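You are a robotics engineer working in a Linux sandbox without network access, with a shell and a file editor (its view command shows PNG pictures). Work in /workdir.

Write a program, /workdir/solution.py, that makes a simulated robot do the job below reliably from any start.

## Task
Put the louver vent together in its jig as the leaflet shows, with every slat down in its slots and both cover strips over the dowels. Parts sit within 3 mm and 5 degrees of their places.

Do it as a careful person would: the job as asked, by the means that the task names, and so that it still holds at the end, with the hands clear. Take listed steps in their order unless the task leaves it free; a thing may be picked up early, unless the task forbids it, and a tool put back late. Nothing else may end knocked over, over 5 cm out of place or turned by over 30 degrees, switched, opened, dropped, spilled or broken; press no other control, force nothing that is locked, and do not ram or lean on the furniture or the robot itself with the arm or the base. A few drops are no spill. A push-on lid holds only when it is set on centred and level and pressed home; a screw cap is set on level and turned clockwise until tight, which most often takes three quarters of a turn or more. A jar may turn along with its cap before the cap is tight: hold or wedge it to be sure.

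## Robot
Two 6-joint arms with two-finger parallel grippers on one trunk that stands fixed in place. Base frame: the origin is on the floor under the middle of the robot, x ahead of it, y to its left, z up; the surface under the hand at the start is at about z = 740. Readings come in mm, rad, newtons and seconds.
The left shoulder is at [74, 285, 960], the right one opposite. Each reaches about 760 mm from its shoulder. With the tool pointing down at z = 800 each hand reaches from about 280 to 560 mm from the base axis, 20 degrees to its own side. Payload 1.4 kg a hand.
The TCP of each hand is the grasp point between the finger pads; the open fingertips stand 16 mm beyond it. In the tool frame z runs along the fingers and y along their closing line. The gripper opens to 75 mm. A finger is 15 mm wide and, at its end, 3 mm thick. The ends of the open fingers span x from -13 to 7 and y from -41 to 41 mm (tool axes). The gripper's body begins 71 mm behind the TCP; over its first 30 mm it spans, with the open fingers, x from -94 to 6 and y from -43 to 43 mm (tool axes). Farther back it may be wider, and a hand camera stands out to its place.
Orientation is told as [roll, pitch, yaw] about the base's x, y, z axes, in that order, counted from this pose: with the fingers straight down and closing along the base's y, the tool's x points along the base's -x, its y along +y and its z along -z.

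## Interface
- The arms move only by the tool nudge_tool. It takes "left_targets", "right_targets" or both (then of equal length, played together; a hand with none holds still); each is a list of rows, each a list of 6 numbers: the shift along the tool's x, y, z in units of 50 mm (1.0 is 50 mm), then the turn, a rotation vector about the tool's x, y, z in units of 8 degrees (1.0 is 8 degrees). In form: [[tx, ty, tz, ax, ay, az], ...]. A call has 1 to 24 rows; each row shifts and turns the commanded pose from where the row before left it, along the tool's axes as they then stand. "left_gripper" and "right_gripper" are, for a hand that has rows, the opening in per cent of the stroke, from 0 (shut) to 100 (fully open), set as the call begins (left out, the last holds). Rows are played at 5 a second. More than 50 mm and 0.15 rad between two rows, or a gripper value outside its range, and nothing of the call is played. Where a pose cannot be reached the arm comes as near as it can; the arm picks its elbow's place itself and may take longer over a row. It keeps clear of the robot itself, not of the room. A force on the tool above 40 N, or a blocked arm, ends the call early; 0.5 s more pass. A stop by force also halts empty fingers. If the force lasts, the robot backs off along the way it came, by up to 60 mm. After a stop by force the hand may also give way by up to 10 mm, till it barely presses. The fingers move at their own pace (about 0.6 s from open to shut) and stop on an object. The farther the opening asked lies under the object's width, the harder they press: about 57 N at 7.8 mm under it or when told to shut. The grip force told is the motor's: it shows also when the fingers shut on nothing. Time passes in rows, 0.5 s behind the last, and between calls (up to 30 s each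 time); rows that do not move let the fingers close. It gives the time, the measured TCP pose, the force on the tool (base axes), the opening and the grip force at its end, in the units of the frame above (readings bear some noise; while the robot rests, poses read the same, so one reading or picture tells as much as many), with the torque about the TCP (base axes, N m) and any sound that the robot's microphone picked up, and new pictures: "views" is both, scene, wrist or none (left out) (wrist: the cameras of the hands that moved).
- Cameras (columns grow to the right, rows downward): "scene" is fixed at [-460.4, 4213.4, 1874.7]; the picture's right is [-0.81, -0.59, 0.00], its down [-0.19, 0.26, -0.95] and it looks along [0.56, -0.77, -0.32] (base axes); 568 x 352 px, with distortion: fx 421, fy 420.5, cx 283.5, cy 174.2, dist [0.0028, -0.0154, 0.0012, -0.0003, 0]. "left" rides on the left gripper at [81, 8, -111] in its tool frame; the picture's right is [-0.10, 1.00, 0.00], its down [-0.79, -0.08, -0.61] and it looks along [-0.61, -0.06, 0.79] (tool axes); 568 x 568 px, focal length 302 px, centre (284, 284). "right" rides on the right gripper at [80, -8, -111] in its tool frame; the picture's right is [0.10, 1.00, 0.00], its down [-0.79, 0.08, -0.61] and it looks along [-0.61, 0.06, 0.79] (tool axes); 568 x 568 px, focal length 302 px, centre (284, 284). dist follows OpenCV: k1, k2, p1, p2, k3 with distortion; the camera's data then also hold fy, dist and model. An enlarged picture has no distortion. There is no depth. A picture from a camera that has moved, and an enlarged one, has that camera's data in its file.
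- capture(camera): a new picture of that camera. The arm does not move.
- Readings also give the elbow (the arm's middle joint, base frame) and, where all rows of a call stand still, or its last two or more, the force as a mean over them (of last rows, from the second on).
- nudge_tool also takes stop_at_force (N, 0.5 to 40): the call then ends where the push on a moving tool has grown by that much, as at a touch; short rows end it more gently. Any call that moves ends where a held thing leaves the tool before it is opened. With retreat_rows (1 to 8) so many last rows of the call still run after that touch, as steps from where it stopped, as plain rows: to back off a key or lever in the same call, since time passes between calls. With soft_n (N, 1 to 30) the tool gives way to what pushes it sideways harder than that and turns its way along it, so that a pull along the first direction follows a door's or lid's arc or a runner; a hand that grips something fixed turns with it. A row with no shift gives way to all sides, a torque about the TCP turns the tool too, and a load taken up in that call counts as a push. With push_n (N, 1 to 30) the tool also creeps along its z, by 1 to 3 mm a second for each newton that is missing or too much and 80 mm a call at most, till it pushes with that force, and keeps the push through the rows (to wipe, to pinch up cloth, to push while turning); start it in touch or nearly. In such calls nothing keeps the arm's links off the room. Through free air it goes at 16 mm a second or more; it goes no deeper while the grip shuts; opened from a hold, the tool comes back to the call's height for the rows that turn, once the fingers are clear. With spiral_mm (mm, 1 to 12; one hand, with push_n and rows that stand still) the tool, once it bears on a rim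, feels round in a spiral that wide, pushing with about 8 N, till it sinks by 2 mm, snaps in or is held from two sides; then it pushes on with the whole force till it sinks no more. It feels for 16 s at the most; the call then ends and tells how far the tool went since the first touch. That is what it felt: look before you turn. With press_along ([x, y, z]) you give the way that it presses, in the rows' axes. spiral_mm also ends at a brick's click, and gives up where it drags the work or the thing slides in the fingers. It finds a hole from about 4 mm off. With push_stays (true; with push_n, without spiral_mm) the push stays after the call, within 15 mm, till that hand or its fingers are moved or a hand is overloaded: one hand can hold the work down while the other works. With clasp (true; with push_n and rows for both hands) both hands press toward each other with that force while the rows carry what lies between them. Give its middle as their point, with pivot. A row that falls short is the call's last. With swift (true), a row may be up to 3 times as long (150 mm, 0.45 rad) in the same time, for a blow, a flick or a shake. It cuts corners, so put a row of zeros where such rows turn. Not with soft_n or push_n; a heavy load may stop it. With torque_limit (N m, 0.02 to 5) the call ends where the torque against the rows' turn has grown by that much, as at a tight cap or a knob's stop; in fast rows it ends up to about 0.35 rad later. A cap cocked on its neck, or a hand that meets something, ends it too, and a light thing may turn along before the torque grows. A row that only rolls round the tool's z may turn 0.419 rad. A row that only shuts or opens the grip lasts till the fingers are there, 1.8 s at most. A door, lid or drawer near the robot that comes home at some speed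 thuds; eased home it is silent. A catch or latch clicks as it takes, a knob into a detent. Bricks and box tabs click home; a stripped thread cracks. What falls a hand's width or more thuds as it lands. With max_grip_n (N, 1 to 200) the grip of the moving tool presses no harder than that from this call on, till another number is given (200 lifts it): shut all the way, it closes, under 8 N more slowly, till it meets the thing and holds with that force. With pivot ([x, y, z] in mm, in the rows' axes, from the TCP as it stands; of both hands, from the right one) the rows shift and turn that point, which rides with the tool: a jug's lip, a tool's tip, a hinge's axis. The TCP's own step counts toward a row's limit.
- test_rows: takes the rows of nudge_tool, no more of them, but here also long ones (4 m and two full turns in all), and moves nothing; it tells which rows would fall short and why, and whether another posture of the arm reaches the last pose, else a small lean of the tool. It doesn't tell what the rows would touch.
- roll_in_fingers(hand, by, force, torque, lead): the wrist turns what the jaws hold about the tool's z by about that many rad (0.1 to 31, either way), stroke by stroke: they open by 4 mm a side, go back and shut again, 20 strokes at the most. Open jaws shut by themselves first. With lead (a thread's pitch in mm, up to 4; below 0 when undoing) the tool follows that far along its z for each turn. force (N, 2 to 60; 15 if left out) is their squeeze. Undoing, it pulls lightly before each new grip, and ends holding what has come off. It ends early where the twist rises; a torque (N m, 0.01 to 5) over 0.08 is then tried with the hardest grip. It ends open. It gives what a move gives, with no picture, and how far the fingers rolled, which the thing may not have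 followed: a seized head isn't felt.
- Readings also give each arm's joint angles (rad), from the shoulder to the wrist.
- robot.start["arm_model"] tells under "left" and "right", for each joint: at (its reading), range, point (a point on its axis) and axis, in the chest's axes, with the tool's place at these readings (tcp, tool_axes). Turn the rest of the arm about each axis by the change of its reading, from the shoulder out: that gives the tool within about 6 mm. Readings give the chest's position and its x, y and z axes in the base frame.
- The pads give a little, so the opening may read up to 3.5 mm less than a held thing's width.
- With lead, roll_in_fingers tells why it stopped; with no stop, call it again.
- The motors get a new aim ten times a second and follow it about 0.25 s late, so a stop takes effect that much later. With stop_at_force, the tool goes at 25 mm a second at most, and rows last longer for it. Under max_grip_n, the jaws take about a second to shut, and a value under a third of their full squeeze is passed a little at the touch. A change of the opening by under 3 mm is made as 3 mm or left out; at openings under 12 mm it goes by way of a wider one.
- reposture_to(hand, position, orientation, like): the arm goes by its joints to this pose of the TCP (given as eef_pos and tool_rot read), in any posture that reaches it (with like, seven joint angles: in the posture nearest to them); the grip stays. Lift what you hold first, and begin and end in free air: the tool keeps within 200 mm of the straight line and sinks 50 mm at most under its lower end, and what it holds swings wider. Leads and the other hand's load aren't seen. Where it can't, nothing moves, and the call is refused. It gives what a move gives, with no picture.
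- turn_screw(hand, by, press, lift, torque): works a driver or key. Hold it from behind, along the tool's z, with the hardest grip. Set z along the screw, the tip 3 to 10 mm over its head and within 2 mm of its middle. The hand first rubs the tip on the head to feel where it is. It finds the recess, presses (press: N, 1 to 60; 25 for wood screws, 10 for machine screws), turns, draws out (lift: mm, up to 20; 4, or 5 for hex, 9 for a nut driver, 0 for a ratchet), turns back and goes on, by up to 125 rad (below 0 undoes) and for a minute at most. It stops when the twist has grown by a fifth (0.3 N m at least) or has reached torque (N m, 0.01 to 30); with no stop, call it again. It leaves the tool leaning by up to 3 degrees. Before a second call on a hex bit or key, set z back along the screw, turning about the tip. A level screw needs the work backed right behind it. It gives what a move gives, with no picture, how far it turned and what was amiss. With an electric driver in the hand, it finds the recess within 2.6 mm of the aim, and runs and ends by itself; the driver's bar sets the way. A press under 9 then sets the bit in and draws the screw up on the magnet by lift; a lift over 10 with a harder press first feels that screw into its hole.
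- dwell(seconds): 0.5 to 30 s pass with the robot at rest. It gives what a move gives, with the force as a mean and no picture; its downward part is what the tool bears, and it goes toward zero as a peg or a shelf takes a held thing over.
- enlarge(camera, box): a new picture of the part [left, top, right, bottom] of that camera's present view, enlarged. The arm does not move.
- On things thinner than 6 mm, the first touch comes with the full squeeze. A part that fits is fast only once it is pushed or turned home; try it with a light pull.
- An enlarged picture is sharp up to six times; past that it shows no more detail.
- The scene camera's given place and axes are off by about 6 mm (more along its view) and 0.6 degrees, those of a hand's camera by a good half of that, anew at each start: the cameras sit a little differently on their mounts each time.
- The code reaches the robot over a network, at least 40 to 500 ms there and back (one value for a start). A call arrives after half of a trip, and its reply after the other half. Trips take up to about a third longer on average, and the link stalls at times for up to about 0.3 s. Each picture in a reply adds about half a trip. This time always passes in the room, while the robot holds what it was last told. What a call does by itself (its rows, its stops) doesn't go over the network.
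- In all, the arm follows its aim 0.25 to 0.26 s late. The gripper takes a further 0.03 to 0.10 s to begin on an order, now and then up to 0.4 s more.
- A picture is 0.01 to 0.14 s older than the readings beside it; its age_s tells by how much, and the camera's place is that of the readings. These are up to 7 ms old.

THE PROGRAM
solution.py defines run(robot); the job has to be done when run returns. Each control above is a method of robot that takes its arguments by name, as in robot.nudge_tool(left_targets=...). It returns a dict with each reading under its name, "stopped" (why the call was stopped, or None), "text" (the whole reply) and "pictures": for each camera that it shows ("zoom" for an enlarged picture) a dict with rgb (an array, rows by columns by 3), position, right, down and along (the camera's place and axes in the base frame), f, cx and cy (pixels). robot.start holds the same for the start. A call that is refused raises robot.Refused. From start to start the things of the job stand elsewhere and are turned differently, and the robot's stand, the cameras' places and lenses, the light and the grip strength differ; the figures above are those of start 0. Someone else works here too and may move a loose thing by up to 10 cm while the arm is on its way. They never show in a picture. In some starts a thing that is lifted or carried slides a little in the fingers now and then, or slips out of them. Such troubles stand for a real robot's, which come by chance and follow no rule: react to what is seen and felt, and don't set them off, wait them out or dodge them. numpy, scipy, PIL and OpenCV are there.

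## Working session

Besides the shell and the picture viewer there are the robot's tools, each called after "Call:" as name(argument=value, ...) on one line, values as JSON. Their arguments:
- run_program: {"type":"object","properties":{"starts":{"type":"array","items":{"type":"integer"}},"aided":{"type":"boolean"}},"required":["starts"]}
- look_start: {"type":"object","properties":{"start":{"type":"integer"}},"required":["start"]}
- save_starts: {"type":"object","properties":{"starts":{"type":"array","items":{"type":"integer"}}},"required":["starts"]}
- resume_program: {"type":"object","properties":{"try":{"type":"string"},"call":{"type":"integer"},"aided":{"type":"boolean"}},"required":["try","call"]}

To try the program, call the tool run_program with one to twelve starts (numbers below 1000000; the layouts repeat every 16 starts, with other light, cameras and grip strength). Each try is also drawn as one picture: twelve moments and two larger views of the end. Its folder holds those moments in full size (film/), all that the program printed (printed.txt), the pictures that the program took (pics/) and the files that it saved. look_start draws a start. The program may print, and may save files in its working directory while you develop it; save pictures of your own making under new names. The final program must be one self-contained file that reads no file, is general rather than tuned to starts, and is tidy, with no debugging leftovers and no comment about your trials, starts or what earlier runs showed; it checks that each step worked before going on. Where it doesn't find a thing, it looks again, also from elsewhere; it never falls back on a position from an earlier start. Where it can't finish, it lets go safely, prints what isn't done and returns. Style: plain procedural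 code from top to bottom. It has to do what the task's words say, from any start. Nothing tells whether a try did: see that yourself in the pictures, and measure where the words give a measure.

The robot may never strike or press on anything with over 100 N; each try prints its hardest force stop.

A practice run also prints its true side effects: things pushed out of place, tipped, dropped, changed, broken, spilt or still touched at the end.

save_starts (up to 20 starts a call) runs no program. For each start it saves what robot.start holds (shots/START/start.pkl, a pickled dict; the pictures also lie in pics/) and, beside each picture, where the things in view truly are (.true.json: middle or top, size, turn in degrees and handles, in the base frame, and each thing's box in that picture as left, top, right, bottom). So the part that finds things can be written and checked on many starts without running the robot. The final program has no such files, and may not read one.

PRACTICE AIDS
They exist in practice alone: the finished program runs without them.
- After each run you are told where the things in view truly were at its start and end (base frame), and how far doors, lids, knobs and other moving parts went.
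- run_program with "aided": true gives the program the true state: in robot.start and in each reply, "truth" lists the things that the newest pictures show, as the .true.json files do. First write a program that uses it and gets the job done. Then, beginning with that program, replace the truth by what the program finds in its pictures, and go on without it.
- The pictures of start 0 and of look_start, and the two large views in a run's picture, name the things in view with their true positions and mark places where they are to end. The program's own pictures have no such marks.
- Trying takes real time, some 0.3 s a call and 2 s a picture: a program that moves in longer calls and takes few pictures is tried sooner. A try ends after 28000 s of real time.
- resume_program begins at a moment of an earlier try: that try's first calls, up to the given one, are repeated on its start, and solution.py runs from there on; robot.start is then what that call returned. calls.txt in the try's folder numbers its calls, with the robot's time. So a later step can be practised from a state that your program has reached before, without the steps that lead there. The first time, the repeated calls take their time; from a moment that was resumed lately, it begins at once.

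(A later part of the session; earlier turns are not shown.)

```bash
cd /workdir; wc -l src/*; cat src/e_motion.py src/f_views.py
```

```text
  210 src/a_head.py
  168 src/b_models.py
  145 src/c_filter.py
  506 src/d_vision.py
  269 src/e_motion.py
  134 src/f_views.py
  219 src/g_grasps.py
  396 src/h_job.py
 2047 total


# ---------------------------------------------------------------- keeping clear
# An arm is a set of balls, rows of centre and radius, and what it holds is a set of points.

JOINT_MM = np.array([450, 400, 300, 200, 170, 130])    # about how far each joint moves the hand per rad


def finger_balls(width):
    rows = []
    for z in (14.5, 10, 5, -1, -8, -16, -25, -35, -46):
        back, thick = (np.interp(-z, -FINGER[:, 0], FINGER[:, k]) for k in (1, 2))
        r = max(thick, 3) / 2
        rows += [(x, side * (width / 2 + r), z, r) for x in np.linspace(back + r, FINGER_FRONT - r, 4) for side in (-1, 1)]
    return np.array(rows)


def balls(hand, a, width, load=None):
    """The arm's balls in the room at the joint readings a; load is a kind and its pose in the hand."""
    T, points, axes = true_pose(hand, a)
    own = [finger_balls(width), PALM_BALLS]
    if load:
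        edges = MODEL[load[0]]['edges']
        own.append(np.pad(put(load[1], edges[::len(edges) // 90 + 1, :3]), ((0, 0), (0, 1))))
    own = np.vstack(own)
    shoulder, elbow, bend, wrist = (points[..., k, :] for k in (1, 2, 3, 4))
    links = [p + t * (q - p) for p, q in ((shoulder, elbow), (elbow, bend)) for t in np.linspace(0, 1, 5)]
    links += [wrist + t * axes[..., 4, :] for t in (-45, 0, 45)]
    centres = np.concatenate([np.stack(links, -2), put(T, own[:, :3])], -2)
    radii = np.broadcast_to(np.r_[np.full(len(links), 48.0), own[:, 3]], centres.shape[:-1])
    return np.concatenate([centres, radii[..., None]], -1)


def load_of(hand):
    name = ARM[hand]['holds']
    return (NODE[name]['kind'], NODE[name]['T']) if name else None


def present_balls(hand, loaded=True):
    return balls(hand, ARM[hand]['angles'], ARM[hand]['width'], load_of(hand) if loaded else None)


def obstacles(but=()):
    names = [n for n in things() if n not in but and NODE[n]['parent'] not in HANDS]
    return [(pose(n), NODE[n]['kind']) for n in names] + [(np.eye(4), 'mast')]


def clearance(arm, bodies, others=None):
    """The least distance of each set of balls from the table, the bodies and the other balls."""
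    flat = arm.reshape(-1, 4)
    least = flat[:, 2] - TABLE
    for T, kind in bodies:
        model = MODEL[kind]
        local = (flat[:, :3] - T[:3, 3]) @ T[:3, :3]
        x, y, z = (np.abs(local) - model['half']).T
        near = np.flatnonzero(np.maximum(np.maximum(x, y), z) - flat[:, 3] < 45)
        planes = model['solids'].transpose(1, 0, 2)
        outside = (planes[..., :3] @ local[near].T + planes[..., 3:]).max(0).min(0)
        least[near] = np.minimum(least[near], outside)
    if others is not None:
        near = np.flatnonzero((np.abs(flat[:, :3] - others[:, :3].mean(0)) < np.ptp(others[:, :3], axis=0) + 140).all(1))
        least[near] = np.minimum(least[near], (cdist(flat[near, :3], others[:, :3]) - others[:, 3]).min(1))
    return (least - flat[:, 3]).reshape(arm.shape[:-1]).min(-1)


def over_bench(points):
    """How far points lie inside the part of the bench on which the things were found."""
    return -(points[..., :2] @ JOB['bench'][:, :2].T + JOB['bench'][:, 2]).max(-1)


def postures_between(hand, start, goal, wide, count=300):
    """Random postures near the way between two; in half of them the tool keeps the tilt of the nearer end."""
    rng = JOB['rng']
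    along = np.clip(rng.uniform(-0.25, 1.25, (count, 1)), 0, 1)
    T, end = (true_pose(hand, start + t * (goal - start))[0] for t in (along, np.round(along)))
    M = T @ inv(end)
    yaw = np.degrees(np.arctan2(M[:, 1, 0] - M[:, 0, 1], M[:, 0, 0] + M[:, 1, 1]))
    T[::2, :3, :3] = (spin(z=yaw) @ end)[::2, :3, :3]
    T[:, :3, 3] += rng.normal((0, 0, 50), 45, (count, 3)) * (wide, wide, min(wide + 0.3, 1.3))
    a, room = solve(hand, T @ spin(*rng.normal(0, (6, 6, 12), (count, 3)).T * wide))
    return a[room > 0]


def find_path(hand, goal, width, margin):
    """Joint readings to pass through on a free way to the goal, or None."""
    start = ARM[hand]['angles']
    bodies, others, load = obstacles(), present_balls(OTHER[hand]), load_of(hand)

    def distances(a):
        arms = balls(hand, a, width, load)
        apart = [clearance(arms, bodies, others), clearance(arms, []) - 50, own_room(hand, a) + margin - 5]
        if load:
            apart += [over_bench((true_pose(hand, a)[0] @ load[1])[:, :3, 3]),
                      clearance(arms[:, arms[0, :, 3] == 0], [(np.eye(4), 'beam')])]
        return np.array(apart).T

    def spare(a):
        """Near the two ends of the way the arm may be as close to things, and as low, as it is there."""
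        from_ends = np.linalg.norm((a[:, None] - (start, goal)) * JOINT_MM, axis=2)
        return (distances(a) - np.minimum((at_ends - 3 + from_ends[..., None] / 7).min(1), margin)).min(1)

    def free(a, b):
        return spare(np.linspace(a, b, int(np.linalg.norm((a - b) * JOINT_MM) / 18) + 3)).min() > 0

    nodes = np.array([start, goal])
    at_ends = distances(nodes)
    if free(start, goal):
        return nodes
    for wide in (0.4, 1, 1.6, 2.5):
        nodes = np.vstack([nodes, postures_between(hand, start, goal, wide)])
        room = spare(nodes)
        nodes, room = nodes[room > 0], np.minimum(room[room > 0], 25)
        apart = cdist(nodes * JOINT_MM, nodes * JOINT_MM) + 1
        height = np.maximum(true_pose(hand, nodes)[0][:, 2, 3] - TABLE - 100, 0)
        costs = apart * (1 + apart / (4 * (room + room[:, None]) + 120) + (height + height[:, None]) / 300)
        checked = np.zeros(costs.shape, bool)
        for _ in range(60):
            before, way = dijkstra(costs, indices=1, return_predecessors=True)[1], [0]
            while way[-1] > 1 or len(way) == 1:
                way.append(before[way[-1]])
            if way[-1] < 0:
                break
            for i, j in zip(way, way[1:]):
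                if not checked[i, j] and not free(nodes[i], nodes[j]):
                    costs[i, j] = costs[j, i] = 0
                checked[i, j] = True
            if costs[way[:-1], way[1:]].all():
                for k in way[1:-1]:
                    if free(nodes[way[way.index(k) - 1]], nodes[way[way.index(k) + 1]]):
                        way.remove(k)
                return nodes[way]
    return None


# ---------------------------------------------------------------- moving
# The joints are soft and stick. A wobble that dies away leaves them in the middle of their
# friction, and what then remains between command and reading is kept as the arm's bias.

class Setback(Exception):
    """A step did not work out; the part is looked at and planned for afresh."""


class DeadEnd(Exception):
    """The job cannot go on."""


PADS = shift(-3, 0, 8)
WOBBLE = np.radians([0.6, 1, -1.3, 1, 0.9, 0.9])    # at each joint, a good deal more than its friction holds


def command_for(hand, a):
    T, bias = forward(hand, a)[0], ARM[hand]['bias']
    return frame(T[..., :3, 3] + bias[:3], turn(bias[3:]) @ T[..., :3, :3])


def within_range(hand, a, spare):
    low = ARM[hand]['low'].copy()
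    low[2] = 0.1 + spare
    return np.clip(a, low + spare, ARM[hand]['high'] - spare)


def within_reach(hand, T):
    return true_pose(hand, within_range(hand, solve(hand, T)[0], 0.08))[0]


def play(hand, commands, width=None, **options):
    """Send poses to an arm, each drawn back to within its reach. False if it did not get through."""
    arm = ARM[hand]
    commands = forward(hand, within_range(hand, angles(hand, np.array(commands))[0], 0.02))[0]
    if width is not None:
        options[hand + '_gripper'] = float(np.clip(100 * width / STROKE, 0, 100))
    while len(commands):
        rows = []
        while len(commands) and len(rows) < 24:
            row = untwist(inv(arm['command']) @ commands[0]) / spread(50, 8)
            size = max(np.linalg.norm(row[:3]), np.linalg.norm(row[3:]), 0.98) / 0.98
            rows.append((row / size).tolist())
            arm['command'] = arm['command'] @ twist(row / size * spread(50, 8))
            commands = commands[int(size == 1):]
        reply = JOB['robot'].nudge_tool(**{hand + '_targets': rows}, **options)
        take_reading(reply)
        if reply['stopped'] or 'out of reach' in reply['text']:
            arm['command'] = arm['read']
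            JOB['shyness'] += 3 * ("robot's body" in reply['text'])
            return False
    return True


def between(A, B, mm):
    """Poses along the straight way from A to B, at most mm apart at a hand's length from the tool."""
    far, degrees = gap(A, B)
    count = int(max(far, 3 * degrees) / mm) + 1
    return A @ twist(untwist(inv(A) @ B) * np.arange(1, count + 1)[:, None] / count)


def aims(hand, T, push):
    """Joint aims so far beyond the true pose T that the pads press there with this force, and the
    strain of it: from 1 on the robot would call the arm blocked or keep it from its own body."""
    a = solve(hand, T)[0]
    there, points, axes = forward(hand, a)
    beyond = (np.cross((T @ PADS)[..., None, :3, 3] - points, push) * axes).sum(-1) / 1000 / STIFFNESS
    far = np.linalg.norm((forward(hand, a + beyond)[0] - there)[..., :3, 3], axis=-1)
    near = np.minimum(own_room(hand, a), 0) - own_room(hand, a + beyond)
    return a + beyond, np.max([far / 215, np.abs(beyond).max(-1) / 0.36, 1 + near / 30], 0)


def glide(hand, poses, mm=10, jiggle=0, shake=0, push=(0, 0, 0)):
    """Take the tool straight through true poses by mm a row, jiggling on the way and wobbling at the end.

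    With push, the pads press with that force on the way, or with as much of it as the arm can give."""
    commands = [ARM[hand]['command']]
    for T in poses:
        options = (aims(hand, T, np.multiply(push, share)) for share in np.linspace(1, 0, 21))
        a = next(a for a, strain in options if strain <= 1)
        commands.extend(between(commands[-1], command_for(hand, a), mm))
    fading = np.linspace(max(shake, jiggle), 0, 2 + int(11 * max(shake, jiggle)))
    sizes = np.r_[np.full(len(commands) - 1, jiggle), fading]
    a = angles(hand, np.array(commands[1:] + commands[-1:] * len(fading)))[0]
    if not play(hand, forward(hand, a + np.outer(sizes * (-1) ** np.arange(len(a)), WOBBLE))[0]):
        raise Setback('the arm was stopped')


def settle(hand, T, mm=10, within=1.0):
    """Bring the tool to rest at a true pose in free air."""
    arm = ARM[hand]
    for count in range(4):
        glide(hand, [T], mm, shake=1)
        turned = Rotation.from_matrix(arm['command'][:3, :3] @ arm['read'][:3, :3].T).as_rotvec()
        bias = np.r_[(arm['command'] - arm['read'])[:3, 3], turned]
        arm['bias'] = arm['bias'] + (bias - arm['bias']) * (0.6 if count else 1)
        far, degrees = gap(pose(hand), T)
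        if far < within * (1 + count / 4) and degrees < 0.4 * within:
            break


def set_grip(hand, width):
    play(hand, [ARM[hand]['command']] * 5, width)


def park(hand):
    """Fold an arm and swing it out to its side, as far as there is room."""
    swing = np.array([60, 45, 30, 10, 80]) * np.sign(ARM[hand]['base'][1])
    T = frame(ARM[hand]['base'] + 965 * UP) @ spin(z=swing) @ shift(x=235) @ spin(y=185)
    T = T[np.argmax(clearance(balls(hand, solve(hand, T)[0], STROKE, load_of(hand)), obstacles()) > 30)]
    if gap(pose(hand), T)[0] > 30:
        go(hand, T, first=False)


def go(hand, T, width=None, first=True):
    """Take the tool through free air to a true pose. An empty arm that is in the way makes room."""
    arm, other = ARM[hand], OTHER[hand]
    goal = solve(hand, within_reach(hand, T))[0]
    widest = max(arm['width'], width or 0)
    crowded = clearance(balls(hand, goal, widest, load_of(hand)), [], present_balls(other)) < 30
    can_park = first and not ARM[other]['holds']
    way = None if crowded and can_park else find_path(hand, goal, widest, 20)
    if way is None and can_park:
        park(other)
        return go(hand, T, width, False)
    way = find_path(hand, goal, widest, 10) if way is None else way
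    if way is None:
        raise Setback('there is no free way')
    along = np.r_[0, np.cumsum(np.linalg.norm(np.diff(way, axis=0) * JOINT_MM, axis=1) + 1e-6)]
    count = int(along[-1] / (20 if arm['holds'] else 28)) + 4
    pace = np.minimum(np.minimum(np.arange(count), np.arange(count)[::-1]) + 1, 4)
    marks = np.cumsum(pace) / pace.sum() * along[-1]
    a = np.array([np.interp(marks, along, column) for column in way.T]).T
    if not play(hand, command_for(hand, np.vstack([a, a[-1:], a[-1:]])), width):
        raise Setback('the arm was stopped')


# ---------------------------------------------------------------- looking

SURVEY = {    # tool positions and their roll, pitch and yaw in degrees; together they show the whole bench
    'left': [(310, 100, 960, 0, 0, 0), (450, 130, 935, 0, -5, -10), (420, 170, 940, 0, 10, 55),
             (440, 330, 950, 0, 5, -65), (450, 380, 940, 0, 5, 60), (390, 470, 940, 0, 0, 20), (310, 420, 965, 0, 5, 0)],
    'right': [(310, -30, 950, 0, -3, 20), (430, -150, 935, 0, 5, 85), (440, -380, 940, 0, 10, 75),
              (480, -260, 935, 0, -5, 0), (415, -300, 940, 0, 10, -55), (285, -270, 960, 0, 10, 0)]}


def take_view(hand):
    take_reading(JOB['robot'].dwell(seconds=0.5))
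    return make_view(hand, JOB['robot'].capture(camera=hand)['pictures'][hand])


def close_view(view, points):
    """The same view enlarged round these points, where that gains much."""
    seen = put(inv(pose(view['hand'] + ' camera')), points)
    pixels, size = project(view, seen[in_picture(view, seen)]), len(view['log'])
    side = max(np.ptp(pixels, axis=0).max() + 50, size / 4) if len(pixels) else size
    if side > 0.6 * size:
        return []
    corner = np.clip((pixels.min(0) + pixels.max(0) - side) / 2, 0, size - side).astype(int)
    reply = JOB['robot'].enlarge(camera=view['hand'], box=[*corner.tolist(), *(corner + int(side)).tolist()])
    return [make_view(view['hand'], reply['pictures']['zoom'])]


def marks(name, T=None):
    """Some points on the edges of a thing, in the room."""
    edges = MODEL[NODE[name]['kind']]['edges']
    return put(pose(name) if T is None else T, edges[::len(edges) // 40 + 1, :3])


def choose_view(hand, targets, shun=()):
    """The free tool pose from which the camera sees these sets of points best, away from some places."""
    rng, count, mount = JOB['rng'], 12000, NODE[hand + ' camera']['T']
    everything = np.vstack(targets)
    middle = (everything.min(0) + everything.max(0)) / 2
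    C = (frame(middle) @ spin(z=rng.uniform(-180, 180, count)) @ spin(x=rng.uniform(115, 180, count))
         @ spin(z=rng.normal(0, 25, count)) @ shift(z=-rng.uniform(170, 520, count))
         @ spin(rng.uniform(-30, 0, count), rng.normal(0, 12, count)))
    a, room = solve(hand, C @ inv(mount))
    a = np.vstack([ARM[hand]['angles'], a[room > 2]])
    T = true_pose(hand, a)[0]
    C, lens = T @ mount, dict(f=302, centre=284, log=range(568), horizon=0.25)
    seen = [put(inv(C), points) for points in targets]
    inside = [in_picture(lens, points, 25) for points in seen]
    score = np.mean([2 * np.log(shown.mean(1) + 0.05) - np.log(np.maximum(np.linalg.norm(points, axis=2).mean(1), 220))
                     for points, shown in zip(seen, inside)], 0)
    score -= np.linalg.norm((a - a[0]) * JOINT_MM, axis=1) / 5000
    for eye in shun:
        score -= np.exp(-np.linalg.norm(C[:, :3, 3] - eye, axis=1) / 120)
    ranked, free, others = np.argsort(-score), [], present_balls(OTHER[hand])
    while len(ranked) and len(free) < 120:
        batch, ranked = ranked[:300], ranked[300:]
        arms = balls(hand, a[batch], ARM[hand]['width'])
        free.extend(batch[(clearance(arms, obstacles()) > 28) & (clearance(arms, [], others) > 50)])
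    if not free:
        raise Setback('there is no free view')
    bodies = bodies_in_room(hand, own=False) + [(frame(ball[:3]), 'link', 0) for ball in others[2:13]]
    cuts = np.cumsum([len(points) for points in targets])[:-1]
    for k in free:
        clear = np.split(~hidden(C[k, :3, 3], everything, bodies + hand_bodies(T[k], 0, True)), cuts)
        score[k] += np.mean([2 * np.log((open_ & shown[k]).mean() + 0.05) for open_, shown in zip(clear, inside)])
    return T[max(free, key=lambda k: score[k])]


def view_of(hand, targets, shun=()):
    go(hand, choose_view(hand, targets, shun), 0)
    return take_view(hand)


def neighbours(name, view):
    """Fit what lies round a thing, which fixes the camera's place."""
    names = [n for n in things() if n not in (name, 'leaflet', 'comb', 'block')]
    register(view, [n for n in names if NODE[n]['kind'] != 'dowel' and NODE[n]['parent'] not in HANDS])
    measure_all(view, names)


def survey_views(hand):
    views = []
    for x, y, z, *turns in SURVEY[hand]:
        go(hand, frame((x, y, z), Rotation.from_euler('xyz', turns, degrees=True).as_matrix()) @ spin(y=180), 0)
        views.append(take_view(hand))
    return views


def survey():
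    """Look over the whole bench with both hands and find the things."""
    views = {hand: survey_views(hand) for hand in HANDS}
    for hand in HANDS:
        if not any(sight_jig(view) for view in views[hand]):
            raise Setback('the jig was not found')
    views = views['left'] + views['right']
    for view in views:
        measure_all(view)
    list_things()
    stiles = ['near stile', 'far stile']
    for names in (['comb'], stiles, stiles, ['strip 1'], ['strip 2'], ['rail 1'], ['rail 2'], ['block'], ['leaflet']):
        find([name for name in names if not known(name)], views, least=0.35)
    JOB['bench'] = ConvexHull(np.vstack([marks(name) for name in things()])[:, :2]).equations
    take_reading(JOB['robot'].dwell(seconds=0.5))


def ways_to_lie(name):
    """The turns and the floors in which a thing may have come to rest."""
    kind = NODE[name]['kind']
    if kind in ('comb', 'block', 'leaflet'):
        return [(np.eye(4), TABLE)]
    rolls = {'slat': [90], 'dowel': [0], 'strip': [0]}.get(kind, [0, 90, 180, 270])
    return [(spin(x=roll), TABLE + floor) for roll in rolls for floor in (0, BOARD + PAD[2], BOARD + 38)]


def search(name):
    """Look for a lost thing round its last place, from several sides, and then all over the bench."""
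    last, views, eyes = pose(name)[:3, 3], [], []
    area = triple(*grid(*np.linspace(-1, 1, 5)[None].repeat(2, 0), 0)) * (MODEL[NODE[name]['kind']]['half'][0] / 2 + 90)
    area = area + (*last[:2], TABLE + 70)
    hands = sorted((h for h in HANDS if not ARM[h]['holds']), key=lambda h: np.linalg.norm(ARM[h]['base'] - last))
    for count, least in enumerate((None, 0.6, 0.55, 0.4)):
        if count < 3:
            fresh = [view_of(hands[0], [area], eyes)]
            eyes.append(pose(hands[0] + ' camera')[:3, 3])
        else:
            fresh = [view for hand in hands for view in survey_views(hand)]
        for view in fresh:
            neighbours(name, view)
        views += fresh
        found = least and find([name], views, ways_to_lie(name), least)
        take_reading(fresh[-1]['reply'])
        if found:
            return
    raise DeadEnd(f'the {name} was not found')
```

```bash
cd /workdir; cat src/g_grasps.py
```

```text
# ---------------------------------------------------------------- grasps and seats
# A grasp is the tool's pose in the part's frame. A seat's frame lies where the part's middle is to
# end, x along the part, y outward and z against the way in.

# Per kind: how deep the fingertips go, the off-centre distance that costs one point, the hover height.
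HANDLING = {'near stile': (22, 50, 32), 'far stile': (22, 50, 32), 'rail': (22, 50, 42), 'strip': (20, 65, 36),
            'slat': (12, 45, 62), 'dowel': (14, 30, 55)}
EXTRA_LEG = 7.0
DOWEL_PUSHES = (4, 9, 14, 18, 22, 25, 28, 31, 34, 34)    # N, one after the other till it is home


def symmetries(kind):
    if kind == 'dowel':
        roll, flip = grid(np.arange(0, 360, 15), (0, 180))
        return spin(x=roll) @ spin(z=flip)
    count = {'rail': 2, 'strip': 4, 'slat': 4}.get(kind, 1)
    return spin([0, 0, 180, 0], [0, 0, 0, 180], [0, 180, 0, 0])[:count]


def grasps(kind):
    """The grasps that differ by more than a symmetry, with their widths and costs."""
    depth, lever, _ = HANDLING[kind]
    x, y, z = MODEL[kind]['half']
    if kind == 'dowel':
        pitch = np.r_[np.arange(-60, 61, 15), np.tile([-105, -90, -75, 75, 90, 105], 2)]
        offset = np.r_[np.full(9, x - depth / 2), np.repeat([x - 11, 0], 6)]
        pad = np.where(np.abs(pitch) > 70, 12, 16 - depth / 2)
        G = shift(offset) @ spin(y=pitch - 90) @ shift(1, 0, -pad)
        return G, np.full(len(G), 2 * y), np.minimum((pitch / 30) ** 2, 5)
    rolls = (0, 90) if len(symmetries(kind)) == 4 else (0, 90, 180, 270)
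    flips = (0, 180) if len(symmetries(kind)) == 1 else (0,)
    roll, flip, offset, pitch = grid(rolls, flips, np.linspace(12 - x, x - 12, 15), (-45, -35, -24, -12, 0, 12, 24, 35))
    across, high = np.where(roll % 180, z, y), np.where(roll % 180, y, z)
    tips = high - np.minimum(depth, 2 * high - np.minimum(high / 2.4, 2.5)) + 7.7 * np.abs(np.sin(np.radians(pitch)))
    G = spin(x=roll) @ shift(offset, 0, tips) @ spin(z=flip) @ spin(y=180 + pitch) @ shift(0.7, 0, -16)
    return G, 2 * across, (offset / lever) ** 2 + (pitch / 35) ** 2 + 2.0 * (roll != 0)


def list_seats():
    """The seats in the jig's frame, in the leaflet's order, each with the points of others that it hangs on."""
    seats = {}

    def seat(title, kind, F, anchors=(), fit=np.eye(4)):
        anchors = [(seats[other], np.array(point, float)) for other, *point in anchors]
        seats[title] = dict(title=title, kind=kind, frame=shift(z=BOARD) @ F, fit=fit, anchors=anchors, name=None)

    x, y = HOLE
    depths, sides = (('far', x), ('near', -x)), (('left', y), ('right', -y))
    for depth, X in depths:
        seat(depth + ' stile', depth + ' stile', shift(X, 0, 19) @ spin(z=-90 * np.sign(X)), fit=spin(z=180 * (X < 0)))
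    for side, Y in sides:
        seat(side + ' rail', 'rail', shift(0, Y, 19) @ spin(z=180 * (Y < 0)), [(d + ' stile', X, Y, 30) for d, X in depths])
    for (side, Y), (depth, X) in itertools.product(sides, depths):
        seat(f'{depth} {side} dowel', 'dowel', shift(X, Y, 29), [(side + ' rail', X, Y, 50)], spin(y=-90))
    sunk = (19 - SLOT_FLOOR - 3 * np.sin(np.radians(SLANT))) / np.cos(np.radians(SLANT)) - 18
    for k, top in enumerate(SLOT_TOPS):
        seat(f'slat {k + 1} from the left', 'slat', shift(0, -top, 38) @ spin(x=SLANT) @ shift(0, -0.4, -sunk),
             [(d + ' stile', X, -top, 50) for d, X in depths])
    for depth, X in depths:
        seat(depth + ' strip', 'strip', shift(X, 0, 44) @ spin(z=-90 * np.sign(X)),
             [(f'{depth} {side} dowel', X, Y, 68) for side, Y in sides])
    return list(seats.values())


def seat_frame(seat):
    """A seat's frame in the room, moved with the parts that it hangs on."""
    F = seat['frame']
    moves = [put(NODE[other['name']]['T'] @ inv(other['frame'] @ other['fit']), [point])[0] - point
             for other, point in seat['anchors']]
    if moves:
        F = shift(*np.mean(moves, 0)[:2]) @ F
    if len(moves) == 2:
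        span = seat['anchors'][1][1] - seat['anchors'][0][1]
        F = frame(F[:3, 3], turn(UP * np.cross(span, moves[1] - moves[0])[2] / (span @ span)) @ F[:3, :3])
    return pose('jig') @ F


def leans(kind):
    """How a part may stand off its seat when it is let go, and what that costs."""
    if kind == 'slat':
        return shift(z=np.array([1.5, 10, 18, 26])), np.array([0, 1, 2, 3])
    roll = np.array({'dowel': [0], 'rail': [0, -3, -6], 'strip': [0, -3, 3]}.get(kind, [0, -3, 3, -6, 6, -9, 9]))
    _, y, z = MODEL[kind]['half']
    return shift(z=y * np.abs(np.sin(np.radians(roll))) - z) @ spin(x=roll) @ shift(z=z), np.abs(roll) / 2.5


def back_off(T, mm, aloft):
    """A tool pose drawn back: straight up from a part that lies, along the fingers from one aloft."""
    return T @ shift(z=-mm) if aloft else shift(z=mm) @ T


def reach_cost(hand, *tools):
    room = np.min([solve(hand, T)[1] for T in tools], 0)
    return np.where(room > 0, 2 * np.exp(-np.maximum(room, 0) / 8), np.inf)


def best_holds(hand, tools, away, costs, widths, spares, bodies, others=None):
    """For each grasp (first axis) its cheapest variant that the arm reaches with free open fingers."""
    best, variant, opening = np.full(len(tools), np.inf), np.zeros(len(tools), int), np.zeros(len(tools))
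    g, v = np.nonzero(costs < np.inf)
    costs = costs[g, v] + reach_cost(hand, tools[g, v], away[g, v])
    queue = np.argsort(costs)
    for _ in range(12):
        queue = queue[costs[queue] < np.minimum(best[g[queue]], best.min() + 10)]
        batch, queue = queue[:150], queue[150:]
        for width, (spare, extra) in itertools.product(np.unique(widths[g[batch]]), spares):
            k = batch[(widths[g[batch]] == width) & (costs[batch] + extra < best[g[batch]])]
            wide = min(width + spare, STROKE)
            a = solve(hand, np.array([tools[g[k], v[k]], away[g[k], v[k]]]))[0]
            for n, free in zip(k, clearance(balls(hand, a, wide), bodies, others).min(0)):
                total = costs[n] + extra + max(3.5 - free, 0)
                if free > 0.2 and total < best[g[n]]:
                    best[g[n]], variant[g[n]], opening[g[n]] = total, v[n], wide
    return best, variant, opening


def ways_to_take(hand, name, G, widths, costs):
    """Per grasp: the cost, the tool's pose in the part's frame before the fingers shut, and the opening.

    A far bar may be taken askew: it comes square to the pads as they shut."""
    kind, T, aloft = NODE[name]['kind'], pose(name), NODE[name]['parent'] in HANDS
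    rolls, yaws = [0, -8, 8, -16, 16, -23, 23, -30, 30], [0, -14, 14, -28, 28]
    if aloft or kind in ('slat', 'dowel'):
        rolls, yaws = [0] if aloft or kind == 'dowel' else [0, -4, 4, -8, 8, -12, 12, -16, 16, -20, 20], [0]
    s, roll, yaw = grid(np.arange(len(symmetries(kind))), rolls, yaws)
    tools = T @ symmetries(kind)[s] @ G[:, None]
    costs = np.where(aloft | (tools[..., 2, 2] < -0.3), costs[:, None] + np.abs(roll) / 5.5 + np.abs(yaw) / 8, np.inf)
    pads = frame(put(tools, [(-3, 0, 8)])[..., 0, :]) @ spin(z=np.degrees(np.arctan2(T[1, 0], T[0, 0])))
    tools = pads @ shift(z=np.abs(roll) / 7) @ spin(z=yaw) @ spin(x=roll) @ inv(pads) @ tools
    bodies = obstacles() + [(T, kind)] * aloft
    others = present_balls(OTHER[hand], False) if aloft else None
    spares = ((20, 0), (28, 0.2), (37, 0.4), (13, 0.8), (7, 2.5))
    cost, v, opening = best_holds(hand, tools, back_off(tools, 35, aloft), costs, widths, spares, bodies, others)
    return cost, inv(T) @ tools[np.arange(len(G)), v], opening


def ways_to_seat(hand, name, seat, G, widths, costs):
    """Per grasp: the cost, the part's pose in the seat's frame as it is let go, and the opening."""
    kind, F = NODE[name]['kind'], seat_frame(seat)
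    M, extra = leans(kind)
    m, s = grid(np.arange(len(M)), np.arange(len(symmetries(kind))))
    parts = M[m] @ seat['fit'] @ symmetries(kind)[s]
    tools = F @ parts @ G[:, None]
    away = F @ shift(z=HANDLING[kind][2] - 12 - M[m, 2, 3]) @ parts @ G[:, None]
    costs = np.where(tools[..., 2, 2] < -0.2, costs[:, None] + extra[m], np.inf)
    if kind == 'dowel':
        costs = costs + (aims(hand, tools, -DOWEL_PUSHES[-1] * UP)[1] / 0.62) ** 4
    cost, v, opening = best_holds(hand, tools, away, costs, widths, ((16, 0), (9, 0.4)), obstacles([name]))
    return cost, parts[v], opening


def self_clear(kind, G):
    """True where the hand's body and camera keep clear of the part that it holds."""
    body = np.concatenate([put(G, PALM_BALLS[:, :3]), np.tile(PALM_BALLS[:, 3:], (len(G), 1, 1))], -1)
    return clearance(body + (0, 0, 2000, 0), [(shift(z=2000), kind)]) > 3


def find_stopover(name, G, widths, giver, before, taker, after, aloft):
    """A leg to a place on the table or in the air from which a second grasp gets the part to its seat."""
    rng, kind, count = JOB['rng'], NODE[name]['kind'], 30000
    S, bodies = symmetries(kind), obstacles([name])
    i, j = (rng.choice(len(G), count, p=unit(np.exp((c.min() - c) / 6)) ** 2) for c in (before, after))
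    if aloft:
        T = frame(rng.uniform((240, -160, 850), (520, 160, 930), (count, 3)), Rotation.random(count, rng).as_matrix())
    else:
        height = TABLE + MODEL[kind]['half'][2]
        places = vacant(name, rng.uniform((220, -450, 0), (680, 450, 360), (count, 3)), np.eye(4), height)
        T, i, j = level_pose(places, height), i[:len(places)], j[:len(places)]
    give, take = T @ G[i], T @ S[rng.integers(len(S), size=len(T))] @ G[j]
    costs = before[i] + after[j] + reach_cost(giver, give, back_off(give, 45, aloft))
    outline = corners(MODEL[kind]['half'] * (not aloft))
    k = np.flatnonzero((costs < np.inf) & (over_bench(put(T, outline)).min(1) > (40 if aloft else -5)))
    costs = costs[k] + reach_cost(taker, take[k], back_off(take[k], 45, aloft))
    costs += EXTRA_LEG + aloft + np.linalg.norm(T[k, :3, 3] - pose(name)[:3, 3], axis=1) / 250
    if aloft:
        rough = np.vstack([PALM_BALLS[6::3], (0, 0, 8, 9), (-30, 0, -30, 25)])
        apart = np.linalg.norm(put(give[k], rough[:, :3])[:, :, None] - put(take[k], rough[:, :3])[:, None], axis=-1)
        costs[(apart - rough[:, 3] - rough[:, 3:]).min((1, 2)) < 15] = np.inf
    for cost, n in zip(np.sort(costs[costs < np.inf])[:200], k[np.argsort(costs)]):
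        giving = balls(giver, solve(giver, give[n])[0], widths[i[n]] + 16)
        taking = balls(taker, solve(taker, take[n])[0], widths[j[n]] + 20)
        loaded = balls(giver, solve(giver, shift(z=16 * (not aloft)) @ give[n])[0], widths[i[n]], (kind, inv(G[i[n]])))
        if (clearance(loaded, bodies) > (30 if aloft else 15)
                and clearance(np.vstack([giving, taking]), bodies) > (30 if aloft else 2)
                and (not aloft or clearance(taking, [], giving) > 10)):
            return [dict(cost=cost, hand=giver, grasp=i[n], stopover=T[n], aloft=aloft)]
    return []


def plan_leg(name, seat):
    """The next leg of a part's way to its seat: which hand takes it how, and where it goes."""
    kind, holder = NODE[name]['kind'], NODE[name]['parent']
    G, widths, costs = grasps(kind)
    costs = np.where(self_clear(kind, G), costs + JOB['rng'].uniform(0, len(JOB['setbacks']), len(G)), np.inf)
    if holder in HANDS:
        G, widths, costs = np.vstack([G, [inv(NODE[name]['T'])]]), np.r_[widths, ARM[holder]['width']], np.r_[costs, np.inf]
    takes, puts, legs = {}, {}, []
    for hand in HANDS:
        own = np.where(np.arange(len(G)) == len(G) - 1, 0, np.inf)
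        takes[hand] = (own,) if hand == holder else ways_to_take(hand, name, G, widths, costs + 5 * (holder in HANDS))
        puts[hand] = ways_to_seat(hand, name, seat, G, widths, takes[hand][0])
        misses = ARM[hand]['misses'] if hand == holder else 0
        legs.append(dict(cost=puts[hand][0].min() + misses ** 2, hand=hand, grasp=puts[hand][0].argmin()))
    if min(leg['cost'] for leg in legs) > EXTRA_LEG + 2:
        after = {hand: ways_to_seat(hand, name, seat, G, widths, costs)[0] for hand in HANDS}
        for giver, taker, aloft in itertools.product(HANDS, HANDS, (True, False)):
            least = takes[giver][0].min() + after[taker].min() + EXTRA_LEG
            if least < min(leg['cost'] for leg in legs) and (giver != taker if aloft else kind not in ('slat', 'dowel')):
                legs += find_stopover(name, G, widths, giver, takes[giver][0], taker, after[taker], aloft)
    leg = min(legs, key=lambda leg: leg['cost'])
    if np.isinf(leg['cost']):
        raise Setback('no way to take it was found')
    hand, g = leg['hand'], leg['grasp']
    leg.update(name=name, grasp=G[g], width=widths[g], part=puts[hand][1][g], release=puts[hand][2][g])
    if hand != holder:
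        leg.update(approach=takes[hand][1][g], opening=takes[hand][2][g])
    return leg
```

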